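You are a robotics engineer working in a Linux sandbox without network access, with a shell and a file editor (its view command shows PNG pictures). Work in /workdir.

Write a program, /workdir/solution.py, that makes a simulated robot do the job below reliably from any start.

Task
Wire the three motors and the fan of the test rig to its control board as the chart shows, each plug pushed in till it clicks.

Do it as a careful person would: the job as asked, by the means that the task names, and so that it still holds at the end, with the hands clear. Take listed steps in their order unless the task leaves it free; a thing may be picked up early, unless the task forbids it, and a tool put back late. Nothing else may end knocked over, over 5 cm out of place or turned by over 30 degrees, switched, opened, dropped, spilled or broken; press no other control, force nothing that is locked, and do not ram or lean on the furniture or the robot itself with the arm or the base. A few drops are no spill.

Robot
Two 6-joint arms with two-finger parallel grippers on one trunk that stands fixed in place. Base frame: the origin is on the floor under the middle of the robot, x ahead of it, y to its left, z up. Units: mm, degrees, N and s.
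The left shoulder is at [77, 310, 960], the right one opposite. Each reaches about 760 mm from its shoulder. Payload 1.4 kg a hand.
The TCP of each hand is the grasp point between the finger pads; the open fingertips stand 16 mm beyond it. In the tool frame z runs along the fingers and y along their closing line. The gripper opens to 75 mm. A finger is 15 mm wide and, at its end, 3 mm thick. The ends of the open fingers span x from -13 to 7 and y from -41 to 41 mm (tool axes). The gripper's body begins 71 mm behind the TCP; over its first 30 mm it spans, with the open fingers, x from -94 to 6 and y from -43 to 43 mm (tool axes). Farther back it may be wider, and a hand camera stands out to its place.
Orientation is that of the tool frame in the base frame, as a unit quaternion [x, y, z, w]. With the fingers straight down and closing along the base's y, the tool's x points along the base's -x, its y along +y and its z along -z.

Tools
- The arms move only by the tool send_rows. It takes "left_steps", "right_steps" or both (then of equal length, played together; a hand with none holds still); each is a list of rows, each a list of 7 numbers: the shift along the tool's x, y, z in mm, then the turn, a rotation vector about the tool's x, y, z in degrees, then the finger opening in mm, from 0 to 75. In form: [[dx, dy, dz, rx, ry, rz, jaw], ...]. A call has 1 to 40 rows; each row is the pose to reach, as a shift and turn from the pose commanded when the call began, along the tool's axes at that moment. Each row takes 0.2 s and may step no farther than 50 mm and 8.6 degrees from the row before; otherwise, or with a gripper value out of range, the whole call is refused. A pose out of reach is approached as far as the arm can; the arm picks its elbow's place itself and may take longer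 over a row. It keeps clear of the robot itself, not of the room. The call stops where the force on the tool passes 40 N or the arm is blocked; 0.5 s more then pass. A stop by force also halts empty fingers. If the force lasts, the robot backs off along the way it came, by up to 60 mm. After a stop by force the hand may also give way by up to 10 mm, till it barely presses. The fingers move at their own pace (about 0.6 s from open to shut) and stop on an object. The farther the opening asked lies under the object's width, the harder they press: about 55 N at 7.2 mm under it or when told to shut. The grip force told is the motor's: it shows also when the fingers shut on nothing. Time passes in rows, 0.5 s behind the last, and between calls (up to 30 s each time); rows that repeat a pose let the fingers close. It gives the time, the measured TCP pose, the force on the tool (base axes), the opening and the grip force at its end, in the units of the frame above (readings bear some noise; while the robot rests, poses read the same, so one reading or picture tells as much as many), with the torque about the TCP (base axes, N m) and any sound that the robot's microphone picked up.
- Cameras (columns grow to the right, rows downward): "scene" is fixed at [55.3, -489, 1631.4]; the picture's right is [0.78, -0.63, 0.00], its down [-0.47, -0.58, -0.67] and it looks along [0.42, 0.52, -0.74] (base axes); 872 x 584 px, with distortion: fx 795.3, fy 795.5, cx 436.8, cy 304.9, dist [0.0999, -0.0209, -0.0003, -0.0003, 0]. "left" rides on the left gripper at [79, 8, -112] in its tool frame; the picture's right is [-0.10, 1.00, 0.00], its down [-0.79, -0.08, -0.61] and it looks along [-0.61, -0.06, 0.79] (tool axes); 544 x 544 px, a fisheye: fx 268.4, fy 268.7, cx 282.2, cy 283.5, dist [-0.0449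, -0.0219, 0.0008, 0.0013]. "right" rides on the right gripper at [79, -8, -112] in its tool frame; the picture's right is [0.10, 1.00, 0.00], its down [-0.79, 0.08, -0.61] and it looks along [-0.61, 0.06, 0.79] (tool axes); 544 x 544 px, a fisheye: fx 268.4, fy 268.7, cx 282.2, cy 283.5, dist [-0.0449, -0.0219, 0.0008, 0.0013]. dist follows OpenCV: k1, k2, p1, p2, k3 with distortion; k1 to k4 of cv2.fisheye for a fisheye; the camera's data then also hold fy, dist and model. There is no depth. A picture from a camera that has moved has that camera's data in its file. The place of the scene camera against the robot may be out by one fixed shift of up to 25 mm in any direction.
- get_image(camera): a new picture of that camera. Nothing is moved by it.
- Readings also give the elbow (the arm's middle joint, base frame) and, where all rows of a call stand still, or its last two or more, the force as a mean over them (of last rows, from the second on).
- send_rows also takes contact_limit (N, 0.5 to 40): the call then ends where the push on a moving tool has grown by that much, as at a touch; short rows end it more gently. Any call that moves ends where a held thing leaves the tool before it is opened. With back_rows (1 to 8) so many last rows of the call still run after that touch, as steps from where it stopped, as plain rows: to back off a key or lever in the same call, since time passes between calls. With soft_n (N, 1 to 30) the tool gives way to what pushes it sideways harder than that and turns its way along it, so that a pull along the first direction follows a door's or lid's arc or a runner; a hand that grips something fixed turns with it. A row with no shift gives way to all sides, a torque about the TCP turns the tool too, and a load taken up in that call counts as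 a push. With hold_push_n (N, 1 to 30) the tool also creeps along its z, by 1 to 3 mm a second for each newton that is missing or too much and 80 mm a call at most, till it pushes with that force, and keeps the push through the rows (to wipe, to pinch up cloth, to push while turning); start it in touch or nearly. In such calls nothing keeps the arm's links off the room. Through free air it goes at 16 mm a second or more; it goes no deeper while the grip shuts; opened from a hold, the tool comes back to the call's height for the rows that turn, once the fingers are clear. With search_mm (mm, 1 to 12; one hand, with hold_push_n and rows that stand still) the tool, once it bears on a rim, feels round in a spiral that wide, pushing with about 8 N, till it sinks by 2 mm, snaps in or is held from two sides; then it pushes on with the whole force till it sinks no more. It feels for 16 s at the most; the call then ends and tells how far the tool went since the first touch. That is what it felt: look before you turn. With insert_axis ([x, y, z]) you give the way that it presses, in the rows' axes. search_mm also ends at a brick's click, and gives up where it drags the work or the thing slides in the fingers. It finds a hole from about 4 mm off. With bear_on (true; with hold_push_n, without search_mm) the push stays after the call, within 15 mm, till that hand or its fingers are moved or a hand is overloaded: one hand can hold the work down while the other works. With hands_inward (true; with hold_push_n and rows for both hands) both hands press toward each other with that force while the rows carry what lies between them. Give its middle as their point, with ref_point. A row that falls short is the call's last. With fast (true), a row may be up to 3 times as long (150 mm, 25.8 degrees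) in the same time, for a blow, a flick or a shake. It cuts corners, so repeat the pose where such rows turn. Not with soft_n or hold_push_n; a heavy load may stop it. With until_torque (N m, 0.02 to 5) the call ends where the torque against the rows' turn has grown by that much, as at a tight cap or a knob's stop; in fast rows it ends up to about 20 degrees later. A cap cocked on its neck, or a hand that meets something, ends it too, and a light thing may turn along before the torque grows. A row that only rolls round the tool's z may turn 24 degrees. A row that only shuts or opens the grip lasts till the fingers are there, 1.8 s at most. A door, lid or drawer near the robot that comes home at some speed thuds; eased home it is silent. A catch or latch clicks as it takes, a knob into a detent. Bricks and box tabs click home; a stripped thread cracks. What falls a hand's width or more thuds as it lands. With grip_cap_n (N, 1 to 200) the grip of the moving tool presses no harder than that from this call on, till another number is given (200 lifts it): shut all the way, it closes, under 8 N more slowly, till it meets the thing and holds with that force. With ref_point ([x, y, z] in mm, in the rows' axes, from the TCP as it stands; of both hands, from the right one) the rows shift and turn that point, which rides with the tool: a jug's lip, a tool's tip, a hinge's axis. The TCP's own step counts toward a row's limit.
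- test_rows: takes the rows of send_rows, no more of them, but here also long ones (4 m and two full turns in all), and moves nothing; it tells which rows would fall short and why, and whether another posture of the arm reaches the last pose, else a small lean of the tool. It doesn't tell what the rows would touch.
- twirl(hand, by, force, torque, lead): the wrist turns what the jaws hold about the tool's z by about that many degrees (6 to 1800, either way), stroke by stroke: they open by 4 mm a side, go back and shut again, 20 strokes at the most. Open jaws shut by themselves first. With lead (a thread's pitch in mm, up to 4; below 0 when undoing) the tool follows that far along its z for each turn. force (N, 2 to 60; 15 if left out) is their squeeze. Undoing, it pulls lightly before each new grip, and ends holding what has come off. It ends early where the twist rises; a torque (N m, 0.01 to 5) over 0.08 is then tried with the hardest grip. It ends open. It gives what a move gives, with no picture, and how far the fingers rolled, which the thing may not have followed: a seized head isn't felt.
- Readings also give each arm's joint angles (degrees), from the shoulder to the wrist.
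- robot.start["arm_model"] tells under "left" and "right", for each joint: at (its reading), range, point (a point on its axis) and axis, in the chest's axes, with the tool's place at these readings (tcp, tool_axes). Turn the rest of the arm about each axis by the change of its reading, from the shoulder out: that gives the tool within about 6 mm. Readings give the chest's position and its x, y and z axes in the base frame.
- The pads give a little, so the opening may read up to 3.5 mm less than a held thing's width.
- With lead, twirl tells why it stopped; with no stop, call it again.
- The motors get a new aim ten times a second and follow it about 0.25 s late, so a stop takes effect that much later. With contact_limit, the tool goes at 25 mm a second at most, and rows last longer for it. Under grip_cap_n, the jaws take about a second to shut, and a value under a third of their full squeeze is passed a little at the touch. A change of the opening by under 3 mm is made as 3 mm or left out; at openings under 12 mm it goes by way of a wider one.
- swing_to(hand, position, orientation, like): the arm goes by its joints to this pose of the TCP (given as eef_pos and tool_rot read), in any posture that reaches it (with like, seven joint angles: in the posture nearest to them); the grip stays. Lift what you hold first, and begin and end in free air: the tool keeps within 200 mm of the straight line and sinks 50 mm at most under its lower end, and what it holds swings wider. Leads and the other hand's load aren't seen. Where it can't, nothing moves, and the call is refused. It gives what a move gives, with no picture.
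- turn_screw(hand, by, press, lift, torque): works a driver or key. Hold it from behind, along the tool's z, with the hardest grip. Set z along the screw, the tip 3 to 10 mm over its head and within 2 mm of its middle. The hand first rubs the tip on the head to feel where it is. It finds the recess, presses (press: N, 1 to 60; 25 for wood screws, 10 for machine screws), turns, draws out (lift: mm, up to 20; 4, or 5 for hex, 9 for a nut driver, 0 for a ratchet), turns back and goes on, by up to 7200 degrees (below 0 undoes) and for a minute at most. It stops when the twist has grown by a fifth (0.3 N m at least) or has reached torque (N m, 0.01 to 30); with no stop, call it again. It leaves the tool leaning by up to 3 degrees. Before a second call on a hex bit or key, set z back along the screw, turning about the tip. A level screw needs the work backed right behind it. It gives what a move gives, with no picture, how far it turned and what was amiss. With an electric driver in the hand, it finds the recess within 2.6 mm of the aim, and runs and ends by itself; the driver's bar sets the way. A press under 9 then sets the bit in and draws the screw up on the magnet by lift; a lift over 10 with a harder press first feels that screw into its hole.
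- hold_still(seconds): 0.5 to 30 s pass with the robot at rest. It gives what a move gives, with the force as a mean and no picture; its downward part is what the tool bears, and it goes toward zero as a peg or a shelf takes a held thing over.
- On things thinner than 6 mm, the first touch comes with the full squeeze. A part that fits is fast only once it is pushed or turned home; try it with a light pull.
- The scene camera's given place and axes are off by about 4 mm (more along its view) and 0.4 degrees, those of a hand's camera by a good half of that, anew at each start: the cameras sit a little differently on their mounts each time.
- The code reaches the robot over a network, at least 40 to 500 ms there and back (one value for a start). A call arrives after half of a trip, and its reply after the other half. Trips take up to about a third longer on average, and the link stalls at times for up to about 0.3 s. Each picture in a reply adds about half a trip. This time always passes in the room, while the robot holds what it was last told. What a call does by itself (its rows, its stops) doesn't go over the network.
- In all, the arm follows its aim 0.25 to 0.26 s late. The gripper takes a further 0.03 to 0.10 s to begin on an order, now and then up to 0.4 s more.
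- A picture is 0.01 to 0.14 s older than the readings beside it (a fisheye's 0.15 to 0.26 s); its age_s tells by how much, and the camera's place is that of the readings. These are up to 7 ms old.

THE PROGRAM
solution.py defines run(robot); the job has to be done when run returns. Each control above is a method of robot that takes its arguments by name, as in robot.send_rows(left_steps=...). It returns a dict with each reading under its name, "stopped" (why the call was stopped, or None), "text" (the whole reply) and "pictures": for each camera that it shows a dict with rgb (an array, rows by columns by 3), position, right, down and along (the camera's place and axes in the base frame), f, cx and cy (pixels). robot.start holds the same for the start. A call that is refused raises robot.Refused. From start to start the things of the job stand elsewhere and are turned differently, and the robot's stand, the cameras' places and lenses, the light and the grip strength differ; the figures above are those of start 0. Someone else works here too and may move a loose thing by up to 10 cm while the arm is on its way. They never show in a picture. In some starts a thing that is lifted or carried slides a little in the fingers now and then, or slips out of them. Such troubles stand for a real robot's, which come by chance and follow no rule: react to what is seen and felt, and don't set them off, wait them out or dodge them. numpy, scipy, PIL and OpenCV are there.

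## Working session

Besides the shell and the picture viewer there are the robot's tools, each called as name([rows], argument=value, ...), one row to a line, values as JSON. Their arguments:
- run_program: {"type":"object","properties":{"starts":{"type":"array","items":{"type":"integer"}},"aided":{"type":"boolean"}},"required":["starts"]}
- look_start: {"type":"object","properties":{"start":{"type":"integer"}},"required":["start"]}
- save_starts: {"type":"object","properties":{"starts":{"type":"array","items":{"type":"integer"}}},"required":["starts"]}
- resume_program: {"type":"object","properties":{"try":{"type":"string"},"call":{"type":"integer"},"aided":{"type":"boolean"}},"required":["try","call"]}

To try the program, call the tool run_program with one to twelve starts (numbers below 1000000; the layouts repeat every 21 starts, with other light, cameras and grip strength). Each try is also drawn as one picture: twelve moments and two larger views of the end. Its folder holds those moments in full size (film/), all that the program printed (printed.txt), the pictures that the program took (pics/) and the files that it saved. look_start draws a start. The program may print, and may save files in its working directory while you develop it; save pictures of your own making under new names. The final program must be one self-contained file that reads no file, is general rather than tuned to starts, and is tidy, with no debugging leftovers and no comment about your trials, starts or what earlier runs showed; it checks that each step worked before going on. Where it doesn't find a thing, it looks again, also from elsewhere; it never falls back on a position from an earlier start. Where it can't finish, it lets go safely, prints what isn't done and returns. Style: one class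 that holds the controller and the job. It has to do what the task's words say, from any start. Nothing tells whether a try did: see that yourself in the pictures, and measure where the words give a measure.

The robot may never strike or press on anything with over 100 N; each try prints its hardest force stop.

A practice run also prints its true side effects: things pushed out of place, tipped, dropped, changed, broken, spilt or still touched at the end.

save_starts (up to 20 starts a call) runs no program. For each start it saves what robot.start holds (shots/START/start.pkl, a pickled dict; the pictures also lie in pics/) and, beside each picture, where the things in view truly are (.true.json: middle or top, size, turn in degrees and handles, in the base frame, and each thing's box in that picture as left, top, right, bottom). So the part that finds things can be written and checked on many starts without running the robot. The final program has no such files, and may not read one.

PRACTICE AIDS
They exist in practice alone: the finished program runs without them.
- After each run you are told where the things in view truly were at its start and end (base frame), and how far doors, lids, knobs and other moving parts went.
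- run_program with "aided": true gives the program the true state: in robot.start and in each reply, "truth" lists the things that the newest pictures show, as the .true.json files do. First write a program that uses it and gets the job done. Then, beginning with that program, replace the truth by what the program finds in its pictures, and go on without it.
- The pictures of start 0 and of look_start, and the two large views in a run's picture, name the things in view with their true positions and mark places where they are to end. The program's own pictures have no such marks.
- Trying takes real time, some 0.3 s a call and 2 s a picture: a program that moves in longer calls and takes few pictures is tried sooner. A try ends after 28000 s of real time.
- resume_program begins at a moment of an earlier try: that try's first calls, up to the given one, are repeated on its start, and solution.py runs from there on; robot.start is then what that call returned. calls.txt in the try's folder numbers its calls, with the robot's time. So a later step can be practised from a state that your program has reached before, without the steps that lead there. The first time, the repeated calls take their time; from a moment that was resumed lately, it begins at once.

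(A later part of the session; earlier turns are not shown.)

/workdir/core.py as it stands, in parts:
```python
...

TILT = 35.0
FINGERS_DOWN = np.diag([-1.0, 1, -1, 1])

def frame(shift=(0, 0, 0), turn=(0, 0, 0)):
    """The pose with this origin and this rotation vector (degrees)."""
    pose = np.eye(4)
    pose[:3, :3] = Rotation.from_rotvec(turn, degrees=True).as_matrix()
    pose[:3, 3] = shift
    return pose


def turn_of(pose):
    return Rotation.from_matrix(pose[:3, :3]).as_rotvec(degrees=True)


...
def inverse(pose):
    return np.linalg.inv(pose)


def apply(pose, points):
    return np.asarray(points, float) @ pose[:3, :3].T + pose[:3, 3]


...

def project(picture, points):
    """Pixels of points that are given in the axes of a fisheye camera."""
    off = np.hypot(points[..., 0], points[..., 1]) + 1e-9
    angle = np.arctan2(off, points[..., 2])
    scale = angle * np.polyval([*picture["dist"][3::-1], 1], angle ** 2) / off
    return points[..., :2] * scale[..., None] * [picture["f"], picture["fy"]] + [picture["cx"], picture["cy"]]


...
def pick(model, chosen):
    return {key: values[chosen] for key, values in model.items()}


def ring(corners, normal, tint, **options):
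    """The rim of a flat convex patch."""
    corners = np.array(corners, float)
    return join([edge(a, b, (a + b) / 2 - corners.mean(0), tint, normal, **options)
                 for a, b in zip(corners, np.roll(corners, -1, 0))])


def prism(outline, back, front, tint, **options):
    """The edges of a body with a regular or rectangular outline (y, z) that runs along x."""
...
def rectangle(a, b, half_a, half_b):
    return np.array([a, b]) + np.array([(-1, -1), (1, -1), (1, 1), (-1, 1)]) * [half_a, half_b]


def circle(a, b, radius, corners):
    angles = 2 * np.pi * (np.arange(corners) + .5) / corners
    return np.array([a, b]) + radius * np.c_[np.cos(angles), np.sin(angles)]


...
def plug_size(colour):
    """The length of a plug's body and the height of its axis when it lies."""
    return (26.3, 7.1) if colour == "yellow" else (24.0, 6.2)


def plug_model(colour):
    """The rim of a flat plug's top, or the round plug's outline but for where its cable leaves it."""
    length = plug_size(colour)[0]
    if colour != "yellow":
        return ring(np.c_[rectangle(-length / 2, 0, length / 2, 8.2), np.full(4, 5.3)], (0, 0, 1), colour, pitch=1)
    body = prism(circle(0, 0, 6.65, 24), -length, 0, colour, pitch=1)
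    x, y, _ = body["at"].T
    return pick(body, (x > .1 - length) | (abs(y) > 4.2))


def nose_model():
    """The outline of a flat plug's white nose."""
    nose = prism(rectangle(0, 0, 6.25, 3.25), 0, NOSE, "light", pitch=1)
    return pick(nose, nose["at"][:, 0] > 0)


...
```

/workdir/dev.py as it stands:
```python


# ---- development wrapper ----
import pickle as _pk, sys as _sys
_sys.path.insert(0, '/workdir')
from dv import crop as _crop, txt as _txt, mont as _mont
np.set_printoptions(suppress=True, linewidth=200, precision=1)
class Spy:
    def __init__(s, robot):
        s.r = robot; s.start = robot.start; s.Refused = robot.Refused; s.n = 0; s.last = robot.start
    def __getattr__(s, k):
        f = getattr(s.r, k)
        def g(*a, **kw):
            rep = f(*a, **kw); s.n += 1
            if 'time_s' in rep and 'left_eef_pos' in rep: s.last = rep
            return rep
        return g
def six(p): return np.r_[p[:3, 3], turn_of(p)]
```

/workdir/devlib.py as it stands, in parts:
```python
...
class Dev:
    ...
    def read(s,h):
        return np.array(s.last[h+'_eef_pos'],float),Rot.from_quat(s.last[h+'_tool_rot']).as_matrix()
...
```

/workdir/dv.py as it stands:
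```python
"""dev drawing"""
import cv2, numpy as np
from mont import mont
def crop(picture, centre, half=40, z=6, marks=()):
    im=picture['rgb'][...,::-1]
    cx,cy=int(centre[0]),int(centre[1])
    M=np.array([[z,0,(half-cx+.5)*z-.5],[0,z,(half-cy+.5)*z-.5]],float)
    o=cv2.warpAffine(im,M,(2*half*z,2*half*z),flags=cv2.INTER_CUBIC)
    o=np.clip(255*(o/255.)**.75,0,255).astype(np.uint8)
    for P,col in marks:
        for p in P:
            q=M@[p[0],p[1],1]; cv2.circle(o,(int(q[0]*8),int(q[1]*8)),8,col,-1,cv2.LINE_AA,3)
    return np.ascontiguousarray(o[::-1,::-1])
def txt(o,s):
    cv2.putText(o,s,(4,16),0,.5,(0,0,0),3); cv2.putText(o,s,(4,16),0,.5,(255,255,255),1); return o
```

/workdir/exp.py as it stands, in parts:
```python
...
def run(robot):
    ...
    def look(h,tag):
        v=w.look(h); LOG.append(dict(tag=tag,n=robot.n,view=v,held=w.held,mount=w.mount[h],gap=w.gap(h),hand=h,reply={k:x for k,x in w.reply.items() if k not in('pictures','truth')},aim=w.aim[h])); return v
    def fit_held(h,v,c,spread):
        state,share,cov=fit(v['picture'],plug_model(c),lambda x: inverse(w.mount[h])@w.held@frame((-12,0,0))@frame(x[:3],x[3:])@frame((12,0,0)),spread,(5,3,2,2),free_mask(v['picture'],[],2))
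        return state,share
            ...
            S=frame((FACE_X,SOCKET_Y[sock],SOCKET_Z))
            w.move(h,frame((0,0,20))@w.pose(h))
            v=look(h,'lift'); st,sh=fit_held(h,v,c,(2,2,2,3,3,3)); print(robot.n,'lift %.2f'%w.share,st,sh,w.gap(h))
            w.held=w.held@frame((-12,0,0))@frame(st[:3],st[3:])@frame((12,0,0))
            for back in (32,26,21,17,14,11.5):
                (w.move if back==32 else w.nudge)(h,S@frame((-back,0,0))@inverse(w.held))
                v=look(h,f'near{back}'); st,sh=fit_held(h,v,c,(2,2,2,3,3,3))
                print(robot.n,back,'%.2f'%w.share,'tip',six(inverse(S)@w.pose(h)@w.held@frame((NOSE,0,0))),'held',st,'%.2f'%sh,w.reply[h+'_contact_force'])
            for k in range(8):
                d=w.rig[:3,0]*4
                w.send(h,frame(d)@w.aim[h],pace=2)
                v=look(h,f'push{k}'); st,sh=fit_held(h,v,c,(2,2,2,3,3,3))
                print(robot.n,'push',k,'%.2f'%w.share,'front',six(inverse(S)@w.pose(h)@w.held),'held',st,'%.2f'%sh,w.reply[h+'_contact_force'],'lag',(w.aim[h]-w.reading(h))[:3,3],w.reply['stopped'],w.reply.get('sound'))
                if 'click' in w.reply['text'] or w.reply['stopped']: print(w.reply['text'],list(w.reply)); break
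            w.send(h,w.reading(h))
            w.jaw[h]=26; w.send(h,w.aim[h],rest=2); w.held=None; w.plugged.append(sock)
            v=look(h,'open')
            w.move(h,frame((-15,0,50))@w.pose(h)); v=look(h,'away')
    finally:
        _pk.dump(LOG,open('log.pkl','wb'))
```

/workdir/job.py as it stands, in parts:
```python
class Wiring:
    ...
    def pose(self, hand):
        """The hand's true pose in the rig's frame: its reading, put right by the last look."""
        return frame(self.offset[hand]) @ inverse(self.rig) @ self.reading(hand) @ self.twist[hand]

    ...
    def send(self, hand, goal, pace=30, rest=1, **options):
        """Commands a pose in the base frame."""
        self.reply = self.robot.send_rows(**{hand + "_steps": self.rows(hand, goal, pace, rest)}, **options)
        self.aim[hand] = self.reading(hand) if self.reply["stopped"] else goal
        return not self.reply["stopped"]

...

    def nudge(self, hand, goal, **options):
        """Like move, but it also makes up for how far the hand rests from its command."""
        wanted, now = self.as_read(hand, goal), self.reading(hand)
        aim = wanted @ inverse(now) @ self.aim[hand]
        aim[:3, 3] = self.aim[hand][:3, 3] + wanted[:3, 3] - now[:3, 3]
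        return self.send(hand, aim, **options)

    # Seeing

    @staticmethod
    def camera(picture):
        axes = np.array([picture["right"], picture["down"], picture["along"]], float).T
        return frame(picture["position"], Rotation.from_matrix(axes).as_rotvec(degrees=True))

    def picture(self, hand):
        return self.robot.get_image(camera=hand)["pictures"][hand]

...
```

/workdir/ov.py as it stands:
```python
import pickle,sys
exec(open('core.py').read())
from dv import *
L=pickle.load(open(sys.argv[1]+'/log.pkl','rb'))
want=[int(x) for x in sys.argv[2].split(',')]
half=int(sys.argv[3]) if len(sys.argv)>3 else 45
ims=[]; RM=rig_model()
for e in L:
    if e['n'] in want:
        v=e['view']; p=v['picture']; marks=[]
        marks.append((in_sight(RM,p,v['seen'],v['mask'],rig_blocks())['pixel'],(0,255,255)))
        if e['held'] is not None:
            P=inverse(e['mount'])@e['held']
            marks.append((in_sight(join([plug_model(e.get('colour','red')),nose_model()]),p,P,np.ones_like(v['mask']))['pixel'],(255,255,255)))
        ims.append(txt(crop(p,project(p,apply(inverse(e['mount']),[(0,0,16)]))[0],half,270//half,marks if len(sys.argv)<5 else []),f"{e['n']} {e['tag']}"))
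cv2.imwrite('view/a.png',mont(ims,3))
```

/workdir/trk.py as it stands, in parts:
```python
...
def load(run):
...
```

View /workdir/view/a.png

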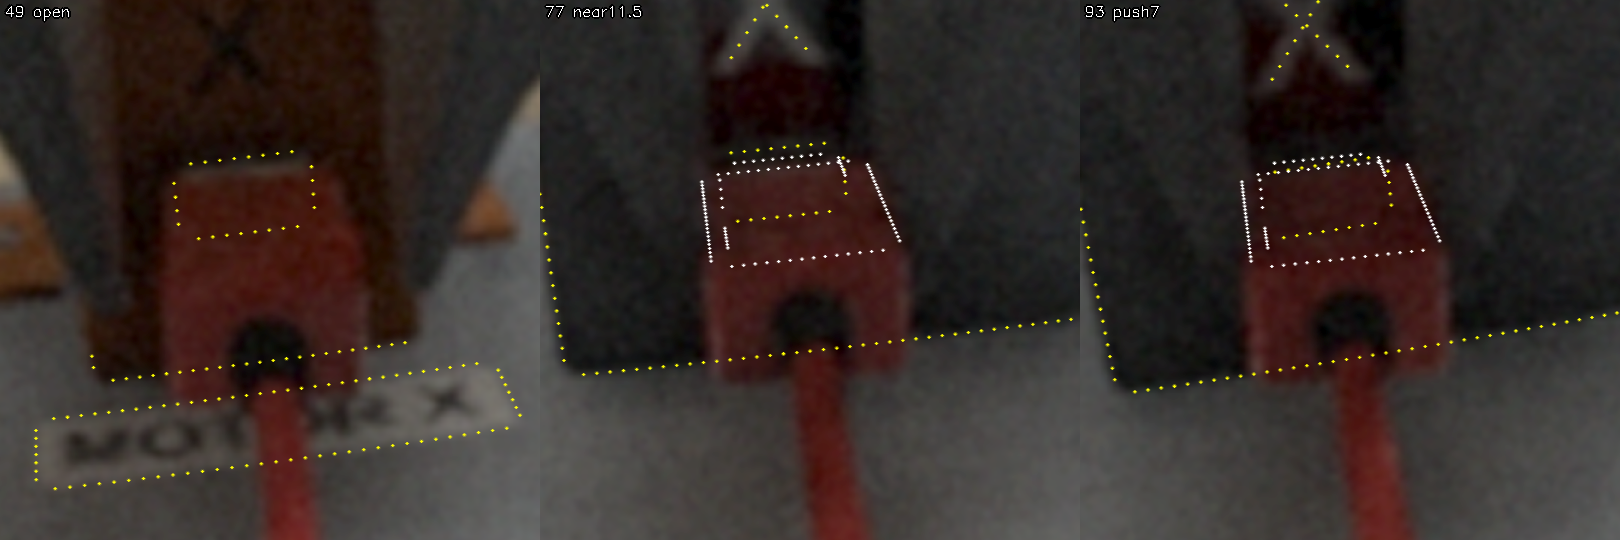

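```bash
cd /workdir && python - <<'E'
import pickle,numpy as np
np.set_printoptions(suppress=True,linewidth=200,precision=3)
s=pickle.load(open('shots/1/start.pkl','rb'))
print(list(s))
import pprint; pprint.pprint(s['arm_model'],width=200,compact=True)
print(s['chest position'],s['chest axes'])
L=pickle.load(open('runs/006_start1/log.pkl','rb'))
print([e for e in L if e['n']==46][0]['reply'])
E
```

```text
['stopped', 'text', 'time_s', 'left_eef_pos', 'left_tool_rot', 'left_contact_force', 'left_ft_torque', 'left_finger_gap', 'left_grip_force', 'left_joint angles', 'left_elbow', 'right_eef_pos', 'right_tool_rot', 'right_contact_force', 'right_ft_torque', 'right_finger_gap', 'right_grip_force', 'right_joint angles', 'right_elbow', 'chest position', 'chest axes', 'pictures', 'arm_model']
{'left': {'at': [17.06, 14.59, 0.0, 88.03, 76.93, 90.27, 17.18],
          'axis': [[0.0, 0.0, -1.0], [0.2933, 0.956, 0.0], [0.0, 0.0, 0.0], [0.2933, 0.956, 0.0], [0.2933, 0.956, 0.0], [0.956, -0.2933, 0.0077], [-0.0087, -0.0022, 1.0]],
          'point': [[60.0, 300.0, -40.9], [79.1, 294.1, 0.0], [79.1, 294.1, 0.0], [142.7, 274.6, 255.5], [383.8, 200.6, 260.5], [422.1, 188.9, 186.8], [384.7, 200.6, 151.2]],
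          'range': [[-148.0, 173.0], [-88.0, 118.0], [0.0, 0.0], [2.0, 175.0], [-88.0, 88.0], [2.0, 178.0], [-118.0, 118.0]],
          'slides': [False, False, False, False, False, False, False],
          'tcp': [341.8, 200.8, 19.8],
          'tool_axes': [[-1.0, -0.0021, -0.0088], [-0.0021, 1.0, 0.0022], [0.0087, 0.0022, -1.0]]},
 'right': {'at': [-30.03, 4.49, 0.0, 100.83, 74.31, 90.6, -29.96],
           'axis': [[0.0, 0.0, 1.0], [0.5005, 0.8657, 0.0], [0.0, 0.0, 0.0], [0.5005, 0.8657, 0.0], [0.5005, 0.8657, 0.0], [-0.8657, 0.5005, -0.0064], [0.0003, -0.0123, -0.9999]],
           'point': [[60.0, -300.0, -40.9], [77.3, -310.0, 0.0], [77.3, -310.0, 0.0], [95.2, -320.3, 263.2], [313.5, -446.6, 256.3], [348.1, -466.6, 182.6], [313.9, -447.2, 147.0]],
           'range': [[-148.0, 173.0], [-88.0, 118.0], [0.0, 0.0], [2.0, 175.0], [-88.0, 88.0], [2.0, 178.0], [-118.0, 118.0]],
           'slides': [False, False, False, False, False, False, False],
           'tcp': [270.0, -448.8, 16.0],
           'tool_axes': [[-1.0, 0.0013, -0.0003], [0.0013, 0.9999, -0.0123], [0.0003, -0.0123, -0.9999]]}}
[-0.1, 0.1, 960.0] [[1.0, -0.0004, 0.0], [0.0004, 1.0, 0.0], [0.0, 0.0, 1.0]]
{'stopped': None, 'text': "time_s: 35.7\nleft_eef_pos: [470.9, 158.6, 799.3]\nleft_tool_rot: [-0.017, 0.953, -0.021, 0.301]\nleft_contact_force: [-8.6, 0.9, 9.2]\nleft_ft_torque: [0.0, -0.09, 0.01]\nleft_finger_gap: 15.8\nleft_grip_force: 56.4\nleft_joint angles: [21.0, 28.9, 0.0, 116.9, 0.3, 100.2, 19.9]\nleft_elbow: [198.1, 247.0, 1190.9]\nright_eef_pos: [300.5, -279.1, 959.1]\nright_tool_rot: [-0.003, 0.996, 0.002, 0.085]\nright_contact_force: [-0.1, -0.2, 0.6]\nright_ft_torque: [0.0, 0.02, 0.02]\nright_finger_gap: 74.9\nright_grip_force: 0.0\nright_joint angles: [4.5, -6.0, 0.0, 114.0, 62.2, 90.5, 4.2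]\nright_elbow: [53.0, -301.0, 1223.1]\nleft joints allow a turn about the tool's z of: [140.0, -100.0]\nchest position: [-0.4, 0.1, 960.0]\nchest axes: [[1.0, 0.0, 0.0003], [0.0, 1.0, 0.0], [-0.0003, 0.0, 1.0]]", 'time_s': 35.7, 'left_eef_pos': [470.9, 158.6, 799.3], 'left_tool_rot': [-0.017, 0.953, -0.021, 0.301], 'left_contact_force': [-8.6, 0.9, 9.2], 'left_ft_torque': [0.0, -0.09, 0.01], 'left_finger_gap': 15.8, 'left_grip_force': 56.4, 'left_joint angles': [21.0, 28.9, 0.0, 116.9, 0.3, 100.2, 19.9], 'left_elbow': [198.1, 247.0, 1190.9], 'right_eef_pos': [300.5, -279.1, 959.1], 'right_tool_rot': [-0.003, 0.996, 0.002, 0.085], 'right_contact_force': [-0.1, -0.2, 0.6], 'right_ft_torque': [0.0, 0.02, 0.02], 'right_finger_gap': 74.9, 'right_grip_force': 0.0, 'right_joint angles': [4.5, -6.0, 0.0, 114.0, 62.2, 90.5, 4.2], 'right_elbow': [53.0, -301.0, 1223.1], "left joints allow a turn about the tool's z of": [140.0, -100.0], 'chest position': [-0.4, 0.1, 960.0], 'chest axes': [[1.0, 0.0, 0.0003], [0.0, 1.0, 0.0], [-0.0003, 0.0, 1.0]]}
```

```bash
cd /workdir && cat > kin.py <<'E'
import pickle,numpy as np
exec(open('core.py').read())
np.set_printoptions(suppress=True,linewidth=200,precision=2)
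IDX=[0,1,3,4,5,6]
def fk(m,q):
    T=np.eye(4); cols=[]
    for i in IDX:
        a=np.array(m['axis'][i]); p=np.array(m['point'][i])
        cols.append((apply(T,p),T[:3,:3]@a))
        T=T@frame(p)@frame(turn=a*(q[i]-m['at'][i]))@frame(-p)
    tool=np.eye(4); tool[:3,:3]=np.array(m['tool_axes']).T; tool[:3,3]=m['tcp']
    tool=T@tool
    J=np.array([np.r_[np.cross(a,tool[:3,3]-p)/1000,a] for p,a in cols]).T
    return frame((0,0,960))@tool,J
def reading(r,h): return frame(r[h+'_eef_pos'],Rotation.from_quat(r[h+'_tool_rot']).as_rotvec(degrees=True))
if __name__=='__main__':
    s=pickle.load(open('shots/1/start.pkl','rb')); m=s['arm_model']['left']
    L=pickle.load(open('runs/006_start1/log.pkl','rb'))
    D=[]
    for e in L:
        r=e['reply']; T,J=fk(m,r['left_joint angles']); R=reading(r,'left'); A=e['aim']
        d=np.r_[(A-R)[:3,3]/1000,np.radians(turn_of(A@inverse(R)))]
        dq=np.linalg.solve(J,d); tau=-J.T@np.r_[r['left_contact_force'],r['left_ft_torque']]
        print(e['n'],e['tag'],(T-R)[:3,3],'dq',np.degrees(dq),'tau',tau)
        if 'push' in e['tag']: D.append((dq,tau))
    D=np.array(D); print((D[:,0]*D[:,1]).sum(0)/(D[:,0]**2).sum(0))
    for K in ([80,80,80,10,10,10],):
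        C=J@np.diag(1/np.array(K))@J.T; print(C[:3,:3]*1000); print(np.degrees(C[3:,:3]))
E
python kin.py
```

```text
6 down90 [-0.17  0.14 -0.47] dq [ 0.01  0.28  0.09 -0.54  0.13  0.07] tau [-0.04  0.24  0.11  0.02  0.02  0.04]
8 down40 [-0.33 -0.1  -0.09] dq [ 0.12  0.41  0.31 -0.62 -0.3   0.23] tau [ 0.09 -0.04 -0.1  -0.06 -0.04  0.01]
10 down15 [-0.31  0.14 -0.15] dq [ 0.03  0.24  0.2  -0.34 -0.46  0.12] tau [-0.02 -0.18 -0.2  -0.09  0.02  0.02]
12 down5 [-0.03  0.36 -0.08] dq [-0.07  0.12  0.21 -0.24 -0.42  0.07] tau [ 0.01 -0.07 -0.01 -0.01  0.02 -0.04]
14 down0 [-0.    0.04 -0.05] dq [-0.1   0.08  0.52 -0.62 -0.23 -0.19] tau [-0.21 -0.14  0.    0.    0.1  -0.01]
16 shut [-0.59  0.32 -0.37] dq [-0.17  0.05  0.39 -0.25 -0.43 -0.29] tau [ 0.04 -0.23 -0.34 -0.18 -0.01 -0.  ]
18 lift [ 0.14 -0.12 -0.42] dq [ 0.13 -0.41 -0.14  0.15  0.04  0.06] tau [-0.2  -0.04 -0.12 -0.08  0.12 -0.03]
20 near32 [0.01 0.19 0.1 ] dq [-0.03  0.01  0.   -0.12 -0.14 -0.13] tau [ 0.11  0.46  0.19  0.05 -0.07 -0.03]
22 near26 [0.29 0.14 0.26] dq [ 0.11  0.05 -0.06 -0.01  0.22 -0.05] tau [-0.2  -0.18 -0.38 -0.2   0.08 -0.02]
24 near21 [0.51 0.38 0.24] dq [ 0.17  0.01  0.08 -0.12  0.38  0.05] tau [-0.02 -0.17 -0.22 -0.08  0.   -0.04]
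26 near17 [-0.4  -0.19 -0.15] dq [-0.05  0.15 -0.25  0.18  0.29  0.09] tau [ 0.03 -0.   -0.04 -0.01  0.   -0.01]
28 near14 [ 0.16  0.64 -0.15] dq [ 0.06  0.22 -0.56  0.62  0.2   0.04] tau [ 0.26  0.26  0.11  0.04 -0.08  0.02]
30 near11.5 [0.22 0.12 0.14] dq [-0.04  0.36 -0.34  0.18 -0.12  0.09] tau [ 0.38  0.02 -0.05 -0.02 -0.11  0.01]
32 push0 [-0.28  0.03 -0.15] dq [-0.14  0.21 -0.22 -0.19 -0.17 -0.04] tau [-0.13  0.28 -0.33 -0.23  0.01  0.  ]
34 push1 [-0.12  0.08  0.21] dq [-0.3   0.57 -0.41 -1.04 -0.24 -0.12] tau [-0.01  0.17 -0.67 -0.4  -0.06  0.05]
36 push2 [-0.06 -0.09  0.17] dq [-0.41  0.85 -0.39 -2.2  -0.12  0.01] tau [-0.49  0.99 -0.71 -0.55  0.12 -0.  ]
38 push3 [ 0.2  -0.25  0.31] dq [-0.55  1.13 -0.42 -3.22 -0.11  0.03] tau [-0.45  1.18 -0.54 -0.52  0.08  0.  ]
40 push4 [0.45 0.3  0.17] dq [-0.62  1.43 -0.62 -3.95 -0.02 -0.  ] tau [-0.54  1.6  -0.47 -0.54  0.06  0.03]
42 push5 [-0.11 -0.2  -0.37] dq [-0.7   1.63 -0.61 -4.89  0.13  0.05] tau [-0.8   2.16 -0.58 -0.75  0.14 -0.02]
44 push6 [-0.2   0.22 -0.22] dq [-0.74  1.83 -0.67 -5.74  0.29  0.14] tau [-0.82  2.99 -0.19 -0.68  0.15  0.02]
46 push7 [ 0.11 -0.55  0.31] dq [-0.92  2.01 -0.63 -6.78  0.17  0.16] tau [-0.84  2.56 -0.55 -0.86  0.16  0.02]
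49 open [-0.2   0.46 -0.31] dq [-0.1   0.26  0.08 -0.45  0.13 -0.02] tau [-0.12  0.14 -0.06 -0.05  0.04 -0.03]
51 away [0.35 0.29 0.36] dq [ 0.2  -0.4   0.23 -0.1   0.25  0.22] tau [-0.15 -0.06 -0.06 -0.01  0.04 -0.01]
53 down90 [ 0.14  0.28 -0.4 ] dq [ 0.18  0.28 -0.18  0.06  0.59  0.18] tau [ 0.02 -0.39 -0.78 -0.47 -0.    0.07]
55 down40 [ 0.06  0.27 -0.25] dq [ 0.    0.44 -0.1   0.11  0.06 -0.02] tau [-0.1   0.68  0.54  0.22  0.01 -0.05]
57 down15 [-0.36  0.42 -0.25] dq [ 0.09  0.26 -0.04 -0.01  0.29 -0.22] tau [ 0.01 -0.2  -0.2  -0.09  0.01  0.03]
59 down5 [-0.34 -0.34  0.04] dq [ 0.14  0.25  0.28 -0.54  0.26 -0.13] tau [-0.01  0.36  0.33  0.16  0.02 -0.04]
61 down0 [ 0.19 -0.14 -0.2 ] dq [ 0.24  0.4   0.35 -0.75  0.4   0.09] tau [ 0.12 -0.02 -0.02 -0.02 -0.01 -0.01]
63 shut [ 0.08 -0.16 -0.24] dq [ 0.28  0.4  -0.01  0.1   0.29  0.25] tau [-0.03 -0.12 -0.14 -0.07  0.    0.02]
65 lift [ 0.18 -0.06  0.01] dq [ 0.04 -0.45 -0.2   0.08  0.01  0.07] tau [ 0.26  0.04 -0.06 -0.04 -0.13  0.03]
67 near32 [-0.05  0.4   0.19] dq [ 0.11  0.14  0.29 -0.23  0.5   0.48] tau [ 0.19  0.32  0.49  0.25 -0.07 -0.01]
69 near26 [-0.13 -0.06 -0.09] dq [ 0.02  0.25 -0.13 -0.13 -0.03  0.12] tau [ 0.15  0.54  0.33  0.11 -0.11  0.05]
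71 near21 [-0.12 -0.01 -0.17] dq [-0.13  0.14 -0.08  0.07 -0.03  0.09] tau [-0.08 -0.09  0.12  0.08  0.06 -0.02]
73 near17 [-0.02  0.13 -0.05] dq [-0.07  0.11 -0.09  0.19 -0.27 -0.29] tau [-0.05  0.3   0.26  0.11  0.01 -0.03]
75 near14 [-0.28  0.08 -0.26] dq [-0.03  0.24 -0.29  0.45 -0.27 -0.11] tau [ 0.1  -0.48 -0.74 -0.37 -0.05  0.01]
77 near11.5 [0.26 0.26 0.31] dq [-0.01  0.21 -0.14  0.15 -0.21 -0.16] tau [ 0.13 -0.08  0.04  0.04 -0.05 -0.03]
79 push0 [ 0.51 -0.22  0.21] dq [-0.18  0.52 -0.04 -0.72 -0.25 -0.15] tau [ 0.06  0.22 -0.48 -0.33 -0.09  0.05]
81 push1 [-0.23 -0.   -0.63] dq [-0.42  0.83 -0.28 -1.35 -0.28 -0.24] tau [-0.57  0.96 -0.   -0.18  0.07  0.  ]
83 push2 [-0.18  0.25 -0.33] dq [-0.64  1.01 -0.33 -2.18 -0.19 -0.23] tau [-0.62  0.99 -0.53 -0.56  0.06  0.04]
85 push3 [-0.1  -0.22  0.27] dq [-0.72  1.19 -0.32 -3.12 -0.01 -0.24] tau [-0.82  1.5  -0.54 -0.71  0.11  0.07]
87 push4 [-0.28  0.19 -0.58] dq [-0.83  1.38 -0.26 -4.13  0.18 -0.17] tau [-0.56  1.84  0.   -0.42  0.01  0.07]
89 push5 [0.06 0.09 0.06] dq [-0.97  1.54 -0.35 -4.87  0.27 -0.18] tau [-1.14  1.77 -0.46 -0.75  0.17  0.01]
91 push6 [-0.02  0.1  -0.11] dq [-1.04  1.76 -0.46 -5.65  0.59  0.05] tau [-1.27  2.11 -0.54 -0.91  0.2   0.05]
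93 push7 [ 0.04 -0.38 -0.02] dq [-1.18  1.88 -0.42 -6.58  0.73  0.  ] tau [-1.43  2.53 -0.57 -1.07  0.25  0.  ]
96 open [0.08 0.32 0.03] dq [-0.11  0.1   0.28 -0.43  0.13 -0.03] tau [-0.31 -0.22 -0.2  -0.09  0.16 -0.02]
98 away [-0.47  0.4  -0.13] dq [ 0.08 -0.52  0.2  -0.02 -0.06 -0.08] tau [-0.17 -0.42 -0.18 -0.01  0.1  -0.04]
[60.51 72.14 56.6   8.64 16.75 -8.63]
[[ 6.03 -0.8   3.43]
 [-0.8   6.34 -1.84]
 [ 3.43 -1.84  4.4 ]]
[[-0.42  1.24 -0.48]
 [-1.35  0.34 -0.92]
 [ 0.4   0.49  0.07]]
```

```bash
cd /workdir && python - <<'E'
c=open('core.py').read()
c=c.replace('''def project(picture''','''def arm_at(model, angles):
    """The tool's pose in the chest's frame at these joint angles, and its Jacobian (m, rad)."""
    moved, axes = np.eye(4), []
    for at, point, axis, angle in zip(model["at"], np.array(model["point"]), np.array(model["axis"]), angles):
        axes.append((apply(moved, point), moved[:3, :3] @ axis))
        moved = moved @ frame(point, axis * (angle - at)) @ frame(-point)
    tool = moved @ frame(model["tcp"], Rotation.from_matrix(np.transpose(model["tool_axes"])).as_rotvec(degrees=True))
    return tool, np.array([np.r_[np.cross(axis, tool[:3, 3] - point) / 1000, axis] for point, axis in axes]).T


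def project(picture''')
c=c.replace('''TILT = 35.0
''','''JOINT_STIFFNESS = np.array([80, 80, 80, 80, 10, 10, 10.0])  # N m / rad
TILT = 35.0
''')
old=c[c.index('def plug_model'):c.index('def nose_model')]
new='''def plug_outline(colour):
    """The outline of a plug's body, but for where its cable leaves it."""
    length = plug_size(colour)[0]
    section = circle(0, 0, 6.65, 24) if colour == "yellow" else rectangle(0, 0, 8.2, 5.3)
    body = prism(section, -length, 0, colour, pitch=1)
    x, y, _ = body["at"].T
    return pick(body, (x > .1 - length) | (abs(y) > 4.2))


def plug_model(colour):
    """What shows best of a lying plug: a flat one's sides are in shade, so there it is the rim of its top."""
    if colour == "yellow":
        return plug_outline(colour)
    return ring(np.c_[rectangle(-12, 0, 12, 8.2), np.full(4, 5.3)], (0, 0, 1), colour, pitch=1)


'''
c=c.replace(old,new)
open('core.py','w').write(c)
j=open('job.py').read()
j=j.replace('''    # Seeing
''','''    def follow(self, hand, path, **options):
        """Commands these poses in the base frame, a row for each."""
        ways = [inverse(self.aim[hand]) @ pose for pose in path]
        rows = [[*map(float, way[:3, 3]), *map(float, turn_of(way)), float(self.jaw[hand])] for way in ways]
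        self.reply = self.robot.send_rows(**{hand + "_steps": rows}, **options)
        self.aim[hand] = self.reading(hand) if self.reply["stopped"] else path[-1]
        return not self.reply["stopped"]

    def strain(self, hand, angles, point, force):
        """How far a command must lie beyond the tool (tool axes) for the soft joints to give this force there."""
        model = self.robot.start["arm_model"][hand]
        tool, jacobian = arm_at(model, angles)
        torques = jacobian.T @ np.r_[tool[:3, :3] @ force, tool[:3, :3] @ np.cross(point, force) / 1000]
        return inverse(tool) @ arm_at(model, angles + np.degrees(torques / JOINT_STIFFNESS))[0]

    # Seeing
''')
open('job.py','w').write(j)
e=open('exp.py').read()
e=e.replace("plug_model(c),lambda","plug_outline(c),lambda")
a=e.index("            for k in range(8):"); b=e.index("            w.jaw[h]=26")
e=e[:a]+'''            ang=np.array(w.reply[h+'_joint angles']); base=w.aim[h]@frame(w.held[:3,0]*5)
            w.send(h,base,pace=2.5)
            F=0
            while F<26:
                w.follow(h,[base@w.strain(h,ang,w.held[:3,3],w.held[:3,0]*f) for f in (F+.7,F+1.4,F+2,F+2)]); F+=2
                v=look(h,f'push{F}'); st,sh=fit_held(h,v,c,(2,2,2,3,3,3))
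                print(robot.n,'push',F,'%.2f'%w.share,'front',six(inverse(S)@w.pose(h)@w.held),'held',st,'%.2f'%sh,w.reply[h+'_contact_force'],'lag',(w.aim[h]-w.reading(h))[:3,3],w.reply['stopped'])
                if 'click' in w.reply['text'] or w.reply['stopped']: print(w.reply['text'][-300:],list(w.reply)); break
            if not w.reply['stopped']:
                w.follow(h,[base@w.strain(h,ang,w.held[:3,3],w.held[:3,0]*f) for f in np.linspace(F,0,F//2+1)[1:]]+[base])
            v=look(h,'slack'); print(robot.n,'slack',six(inverse(S)@w.pose(h)@w.held),w.reply[h+'_contact_force'])
'''+e[b:]
open('exp.py','w').write(e)
E
cat core.py job.py dev.py exp.py > solution.py; python -c "import solution"
```

```text
(no output)
```

run_program(starts=[1])

```text
start 1: the program ran to its end; ended at 95 s after 117 calls; force stops 0; side effects: none; picture: runs/007_start1/film.png
truly, at the start (base frame, mm): green lead middle [329.0, 246.0, 757.0]; green plug middle [424.0, 298.0, 760.0], turned -88.0 degrees; green plug middle [427.0, 198.0, 760.0], turned -88.0 degrees; red lead middle [333.0, 90.0, 757.0]; red plug middle [428.0, 143.0, 760.0], turned -88.0 degrees; red plug middle [431.0, 43.0, 760.0], turned -88.0 degrees; blue lead middle [337.0, -64.0, 757.0]; blue plug middle [433.0, -12.0, 760.0], turned -88.0 degrees; blue plug middle [435.0, -112.0, 760.0], turned -88.0 degrees; fan lead middle [381.0, -248.0, 756.0]; yellow plug middle [437.0, -187.0, 761.0], turned -89.0 degrees; test rig middle [419.0, 13.0, 782.0], turned -88.0 degrees
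truly, at the end (base frame, mm): green lead middle [367.0, 257.0, 757.0]; green plug middle [463.0, 308.0, 760.0], turned -90.0 degrees; green plug middle [464.0, 208.0, 760.0], turned -90.0 degrees; red lead middle [430.0, 129.0, 763.0]; red plug middle [526.0, 173.0, 776.0], turned -93.0 degrees; red plug middle [526.0, 85.0, 775.0], turned -87.0 degrees; blue lead middle [368.0, -51.0, 757.0]; blue plug middle [465.0, -2.0, 760.0], turned -90.0 degrees; blue plug middle [464.0, -102.0, 760.0], turned -90.0 degrees; fan lead middle [406.0, -237.0, 756.0]; yellow plug middle [463.0, -177.0, 761.0], turned -90.0 degrees; test rig middle [454.0, 23.0, 782.0], turned -90.0 degrees; wiring chart middle [703.0, -30.0, 873.0], turned -89.0 degrees
  0.1  0.5  0.3  0.1  0.7] 0.93 [0.2, 0.4, -0.2]
76 26 0.88 tip [-17.4   2.    0.3   0.1  -0.2   0.9] held [-1.  -0.   0.4 -0.2 -0.2  0.8] 0.90 [-0.5, 0.1, -0.4]
78 21 0.89 tip [-11.5  -1.5   0.1  -0.4   0.    0.3] held [-1.1  0.   0.4  0.1  0.1  1.1] 0.86 [-0.5, -0.6, -0.7]
80 17 0.88 tip [-8.9 -0.6 -0.2  0.   0.2 -0.2] held [-0.7 -0.2  0.2 -0.4 -0.3  0.4] 0.83 [-0.2, 0.6, 0.3]
82 14 0.88 tip [-5.4  0.3 -0.3 -0.   0.1  0.1] held [-1.1  0.   0.4 -0.1 -0.3  1.4] 0.87 [-0.1, -0.3, 0.4]
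84 11.5 0.90 tip [-2.3  0.1  2.3 -0.1 -0.   0.3] held [-1.  -0.1  0.4 -0.1 -0.5  1.2] 0.83 [-1.5, 1.5, 2.1]
87 push 2 0.91 front [-9.8 -0.1  2.3  0.5  0.4 -0.5] held [-0.9 -0.1  0.2  0.2 -0.1  0.9] 0.76 [-3.8, -0.4, 2.8] lag [ 9.6 -2.9  0.7] None
89 push 4 0.91 front [-8.9 -0.2  2.3  0.4  0.2 -0.3] held [-1.3 -0.1  0.5  0.  -0.6  0.5] 0.89 [-6.5, -0.5, 3.5] lag [21.1 -4.2  9.3] None
91 push 6 0.91 front [-8.4 -0.2  2.3  0.3  0.1 -0.2] held [-1.1 -0.   0.4 -0.2 -0.6  0.6] 0.87 [-7.5, -0.1, 2.5] lag [32.8 -5.1 18.7] None
93 push 8 0.90 front [-8.  -0.3  2.3  0.4  0.2 -0.2] held [-0.9 -0.1  0.4  0.1 -0.4  0.5] 0.82 [-8.8, -0.1, -0.2] lag [44.2 -5.8 28.6] None
95 push 10 0.89 front [-7.9 -0.2  2.3  0.2 -0.   0. ] held [-1.1 -0.1  0.4 -0.2 -0.2  0.8] 0.87 [-10.0, 0.0, 0.0] lag [55.7 -5.7 38.7] None
97 push 12 0.90 front [-7.  -0.3  2.2  0.3 -0.1  0.1] held [-1.1 -0.1  0.5  0.3 -1.   0.6] 0.84 [-12.9, 0.9, 0.6] lag [65.8 -5.7 49.8] None
99 push 14 0.89 front [-3.3 -0.2  2.  -0.  -0.7  0.3] held [-0.8 -0.1  0.1  0.3 -0.2  0.7] 0.82 [-12.6, 0.3, 0.4] lag [72.8 -5.  61.3] None
101 push 16 0.91 front [-3.3 -0.2  2.   0.1 -0.7  0.2] held [-1.1 -0.1  0.2  0.7 -0.4  0.8] 0.83 [-15.6, 0.1, -1.6] lag [83.  -3.9 73.1] None
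103 push 18 0.90 front [-3.3 -0.2  2.   0.1 -0.8  0.1] held [-1.2 -0.1  0.4 -0.  -1.   0.2] 0.87 [-19.5, -0.6, 2.0] lag [92.3 -2.7 85. ] None
105 push 20 0.91 front [-3.3 -0.3  1.9  0.  -1.8  0.9] held [-1.1 -0.1  0.3 -0.2 -0.8  0.7] 0.85 [-13.4, -0.5, -6.8] lag [96.6 -0.6 97.1] None
107 push 22 0.89 front [-3.5 -0.4  1.7 -1.2 -3.6  2.1] held [-1.1 -0.2  0.2  0.1 -0.4  0.4] 0.82 [-11.2, -0.2, -8.3] lag [ 95.8   0.8 109.4] None
109 push 24 0.87 front [-3.6 -0.6  1.5 -0.9 -4.7  2.9] held [-1.1  0.1  0.3  0.5 -0.8  0.9] 0.90 [-17.4, -0.3, -3.4] lag [ 96.9   1.3 122.6] None
111 push 26 0.86 front [-3.9 -0.7  1.4 -0.4 -6.1  3.6] held [-1.1 -0.   0.2 -0.2 -0.4  1.3] 0.80 [-7.4, -1.5, -15.7] lag [ 96.    0.6 135.5] None
113 slack [-4.  -0.7  1.4 -0.4 -6.   3.7] [10.9, -0.1, -6.2]
```

```bash
cd /workdir && grep -E "push|slack| 11.5 " runs/007_start1/printed.txt | head -20
```

```text
30 11.5 0.90 tip [-2.  -0.3  0.3  0.   0.1  0.1] held [-0.6 -0.2  0.6  0.9 -1.3 -0.4] 0.83 [-1.6, 0.5, 0.5]
33 push 2 0.89 front [-8.8  0.2  0.3  0.3  0.4  0.1] held [-0.7 -0.2  0.7  1.  -1.3 -0.5] 0.85 [-4.4, 0.4, 3.7] lag [16.2 -1.7  9.6] None
35 push 4 0.89 front [-8.7  0.3  0.4  0.2  0.4  0. ] held [-0.7 -0.2  0.7  1.1 -1.  -0.7] 0.80 [-7.1, 0.6, 2.6] lag [28.9 -2.5 20.6] None
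37 push 6 0.90 front [-8.5  0.5  0.4  0.3  0.3 -0. ] held [-0.6 -0.1  0.6  1.3 -1.1 -0.8] 0.83 [-7.9, 1.3, 2.5] lag [40.8 -3.1 31.5] None
39 push 8 0.90 front [-8.2  0.7  0.4  0.3  0.2  0.1] held [-0.7 -0.2  0.5  0.6 -1.5 -0.6] 0.74 [-8.3, -0.1, 1.8] lag [52.7 -3.9 43.5] None
41 push 10 0.89 front [-6.7  1.2  0.4  0.2 -0.   0.1] held [-0.8 -0.1  0.6  1.7 -1.3 -0.6] 0.87 [-8.3, -1.6, -0.8] lag [62.4 -4.2 56.1] None
43 push 12 0.90 front [-6.   1.1  0.3  0.4 -0.4  0.5] held [-0.9 -0.1  0.6  1.1 -2.3 -0.8] 0.84 [-10.4, -0.8, 0.5] lag [72.5 -3.4 69. ] None
45 push 14 0.89 front [-6.   1.1  0.4  0.2 -0.3  0.6] held [-0.9 -0.1  0.7  1.1 -2.3 -0.7] 0.84 [-12.4, -0.5, -1.8] lag [82.5 -2.7 82.7] None
47 push 16 0.90 front [-5.9  1.1  0.4  0.3 -0.2  0.6] held [-0.9 -0.1  0.6  0.8 -2.  -0.6] 0.87 [-14.9, 0.1, -0.9] lag [91.5 -1.4 97.2] None
49 push 18 0.89 front [-5.3  1.   0.4  0.2 -0.3  0.6] held [-1.1 -0.1  0.7  1.  -2.9 -0.6] 0.89 [-16.4, -1.2, -2.6] lag [ 99.6  -0.3 111.5] None
51 push 20 0.90 front [-5.1  1.   0.3  0.2 -0.3  0.7] held [-0.9 -0.2  0.7  0.8 -2.3 -0.7] 0.78 [-16.3, -1.1, -1.8] lag [106.7   1.4 126.9] None
53 push 22 0.89 front [-3.   1.1  0.3  0.  -1.3  1.2] held [-0.8 -0.1  0.7  1.6 -2.  -0.7] 0.85 [3.5, -0.3, -4.8] lag [0. 0. 0.] stopped in row 4 (left hand): the arm was blocked; the commanded pose is now the measured one
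54 slack [-3.   1.   0.2 -0.  -1.3  1.2] [3.5, -0.3, -4.8]
84 11.5 0.90 tip [-2.3  0.1  2.3 -0.1 -0.   0.3] held [-1.  -0.1  0.4 -0.1 -0.5  1.2] 0.83 [-1.5, 1.5, 2.1]
87 push 2 0.91 front [-9.8 -0.1  2.3  0.5  0.4 -0.5] held [-0.9 -0.1  0.2  0.2 -0.1  0.9] 0.76 [-3.8, -0.4, 2.8] lag [ 9.6 -2.9  0.7] None
89 push 4 0.91 front [-8.9 -0.2  2.3  0.4  0.2 -0.3] held [-1.3 -0.1  0.5  0.  -0.6  0.5] 0.89 [-6.5, -0.5, 3.5] lag [21.1 -4.2  9.3] None
91 push 6 0.91 front [-8.4 -0.2  2.3  0.3  0.1 -0.2] held [-1.1 -0.   0.4 -0.2 -0.6  0.6] 0.87 [-7.5, -0.1, 2.5] lag [32.8 -5.1 18.7] None
93 push 8 0.90 front [-8.  -0.3  2.3  0.4  0.2 -0.2] held [-0.9 -0.1  0.4  0.1 -0.4  0.5] 0.82 [-8.8, -0.1, -0.2] lag [44.2 -5.8 28.6] None
95 push 10 0.89 front [-7.9 -0.2  2.3  0.2 -0.   0. ] held [-1.1 -0.1  0.4 -0.2 -0.2  0.8] 0.87 [-10.0, 0.0, 0.0] lag [55.7 -5.7 38.7] None
97 push 12 0.90 front [-7.  -0.3  2.2  0.3 -0.1  0.1] held [-1.1 -0.1  0.5  0.3 -1.   0.6] 0.84 [-12.9, 0.9, 0.6] lag [65.8 -5.7 49.8] None
```

```bash
cd /workdir && python - <<'E'
import pickle
L=pickle.load(open('runs/007_start1/log.pkl','rb'))
ks=set()
for e in L:
    k=set(e['reply'])-ks
    if k and ks: print(e['n'],k,e['reply']['text'][-200:])
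    ks|=k
for e in L:
    if 'push' in e['tag'] or e['tag'] in('slack','open'): r=e['reply']; print(e['n'],e['tag'],r['left_eef_pos'],r['left_finger_gap'],r['left_ft_torque'],len(r['text'].split('\n')))
E
tail -5 runs/007_start1/printed.txt; python ov.py runs/007_start1 30,41,45,51,56,84,97,99,115 45 x
```

```text
16 {'right_mean force', 'left_mean force'} 2]
right_elbow: [53.0, -301.0, 1223.1]
left joints allow a turn about the tool's z of: [150.0, -90.0]
chest position: [-0.1, 0.1, 960.0]
chest axes: [[1.0, 0.0, 0.0], [0.0, 1.0, 0.0], [0.0, 0.0, 1.0]]
53 {'stops so far', 'stopped in row 4 (left hand)'} : [0.2, 0.1, 960.0]
chest axes: [[1.0, 0.0, -0.0002], [0.0, 1.0, 0.0], [0.0002, 0.0, 1.0]]
stops so far: 1
stopped in row 4 (left hand): the arm was blocked; the commanded pose is now the measured one
99 {'heard'} .1]
left joints allow a turn about the tool's z of: [150.0, -80.0]
chest position: [-0.4, 0.1, 960.0]
chest axes: [[1.0, 0.0, 0.0003], [0.0, 1.0, 0.0], [-0.0003, 0.0, 1.0]]
heard: snap
stops so far: 1
33 push2 [469.1, 158.2, 800.4] 15.8 [-0.03, -0.07, 0.03] 20
35 push4 [469.8, 158.4, 800.6] 15.8 [-0.02, 0.04, 0.01] 20
37 push6 [470.7, 158.7, 801.5] 15.8 [-0.02, 0.01, -0.01] 20
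39 push8 [471.2, 159.5, 802.0] 15.8 [0.01, 0.06, -0.03] 20
41 push10 [473.2, 160.1, 802.5] 15.8 [0.02, 0.15, -0.01] 20
43 push12 [474.2, 160.0, 803.2] 15.8 [0.03, 0.16, 0.01] 20
45 push14 [474.7, 160.2, 803.7] 15.8 [0.0, 0.2, 0.01] 20
47 push16 [475.5, 160.2, 803.8] 15.8 [0.0, 0.24, -0.03] 20
49 push18 [476.6, 160.6, 804.6] 15.8 [0.05, 0.26, 0.02] 20
51 push20 [477.8, 160.8, 804.7] 15.8 [-0.01, 0.38, 0.02] 20
53 push22 [478.9, 158.4, 800.6] 15.8 [0.08, 0.16, -0.02] 22
54 slack [478.9, 158.4, 800.6] 15.8 [0.08, 0.16, -0.02] 22
56 open [480.0, 159.1, 801.4] 26.1 [0.01, 0.05, -0.02] 23
87 push2 [472.9, 66.1, 798.9] 15.8 [0.04, -0.04, 0.04] 21
89 push4 [474.5, 66.4, 799.4] 15.8 [0.05, 0.07, 0.04] 21
91 push6 [475.5, 66.7, 799.8] 15.8 [0.02, 0.06, -0.01] 21
93 push8 [476.5, 67.2, 800.2] 15.8 [0.0, 0.05, -0.01] 21
95 push10 [477.1, 67.3, 800.9] 15.8 [0.0, 0.16, 0.02] 21
97 push12 [478.6, 67.9, 801.1] 15.8 [-0.02, 0.13, 0.04] 21
99 push14 [482.7, 68.2, 801.4] 15.8 [0.0, 0.1, -0.07] 22
101 push16 [483.2, 68.5, 801.8] 15.8 [-0.04, 0.15, -0.1] 21
103 push18 [484.0, 69.1, 802.5] 15.8 [-0.02, 0.11, -0.1] 21
105 push20 [489.4, 69.2, 803.4] 15.8 [0.0, 0.3, -0.15] 21
107 push22 [499.3, 70.4, 804.4] 15.8 [-0.04, 0.5, -0.19] 21
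109 push24 [506.7, 72.9, 804.8] 15.8 [0.05, 0.38, -0.21] 21
111 push26 [515.5, 77.0, 805.7] 15.8 [0.05, 0.72, -0.31] 21
113 slack [506.4, 68.3, 798.7] 15.8 [0.04, 0.11, -0.16] 21
115 open [480.3, 67.3, 789.1] 26.1 [0.0, 0.0, 0.02] 23
105 push 20 0.91 front [-3.3 -0.3  1.9  0.  -1.8  0.9] held [-1.1 -0.1  0.3 -0.2 -0.8  0.7] 0.85 [-13.4, -0.5, -6.8] lag [96.6 -0.6 97.1] None
107 push 22 0.89 front [-3.5 -0.4  1.7 -1.2 -3.6  2.1] held [-1.1 -0.2  0.2  0.1 -0.4  0.4] 0.82 [-11.2, -0.2, -8.3] lag [ 95.8   0.8 109.4] None
109 push 24 0.87 front [-3.6 -0.6  1.5 -0.9 -4.7  2.9] held [-1.1  0.1  0.3  0.5 -0.8  0.9] 0.90 [-17.4, -0.3, -3.4] lag [ 96.9   1.3 122.6] None
111 push 26 0.86 front [-3.9 -0.7  1.4 -0.4 -6.1  3.6] held [-1.1 -0.   0.2 -0.2 -0.4  1.3] 0.80 [-7.4, -1.5, -15.7] lag [ 96.    0.6 135.5] None
113 slack [-4.  -0.7  1.4 -0.4 -6.   3.7] [10.9, -0.1, -6.2]
```

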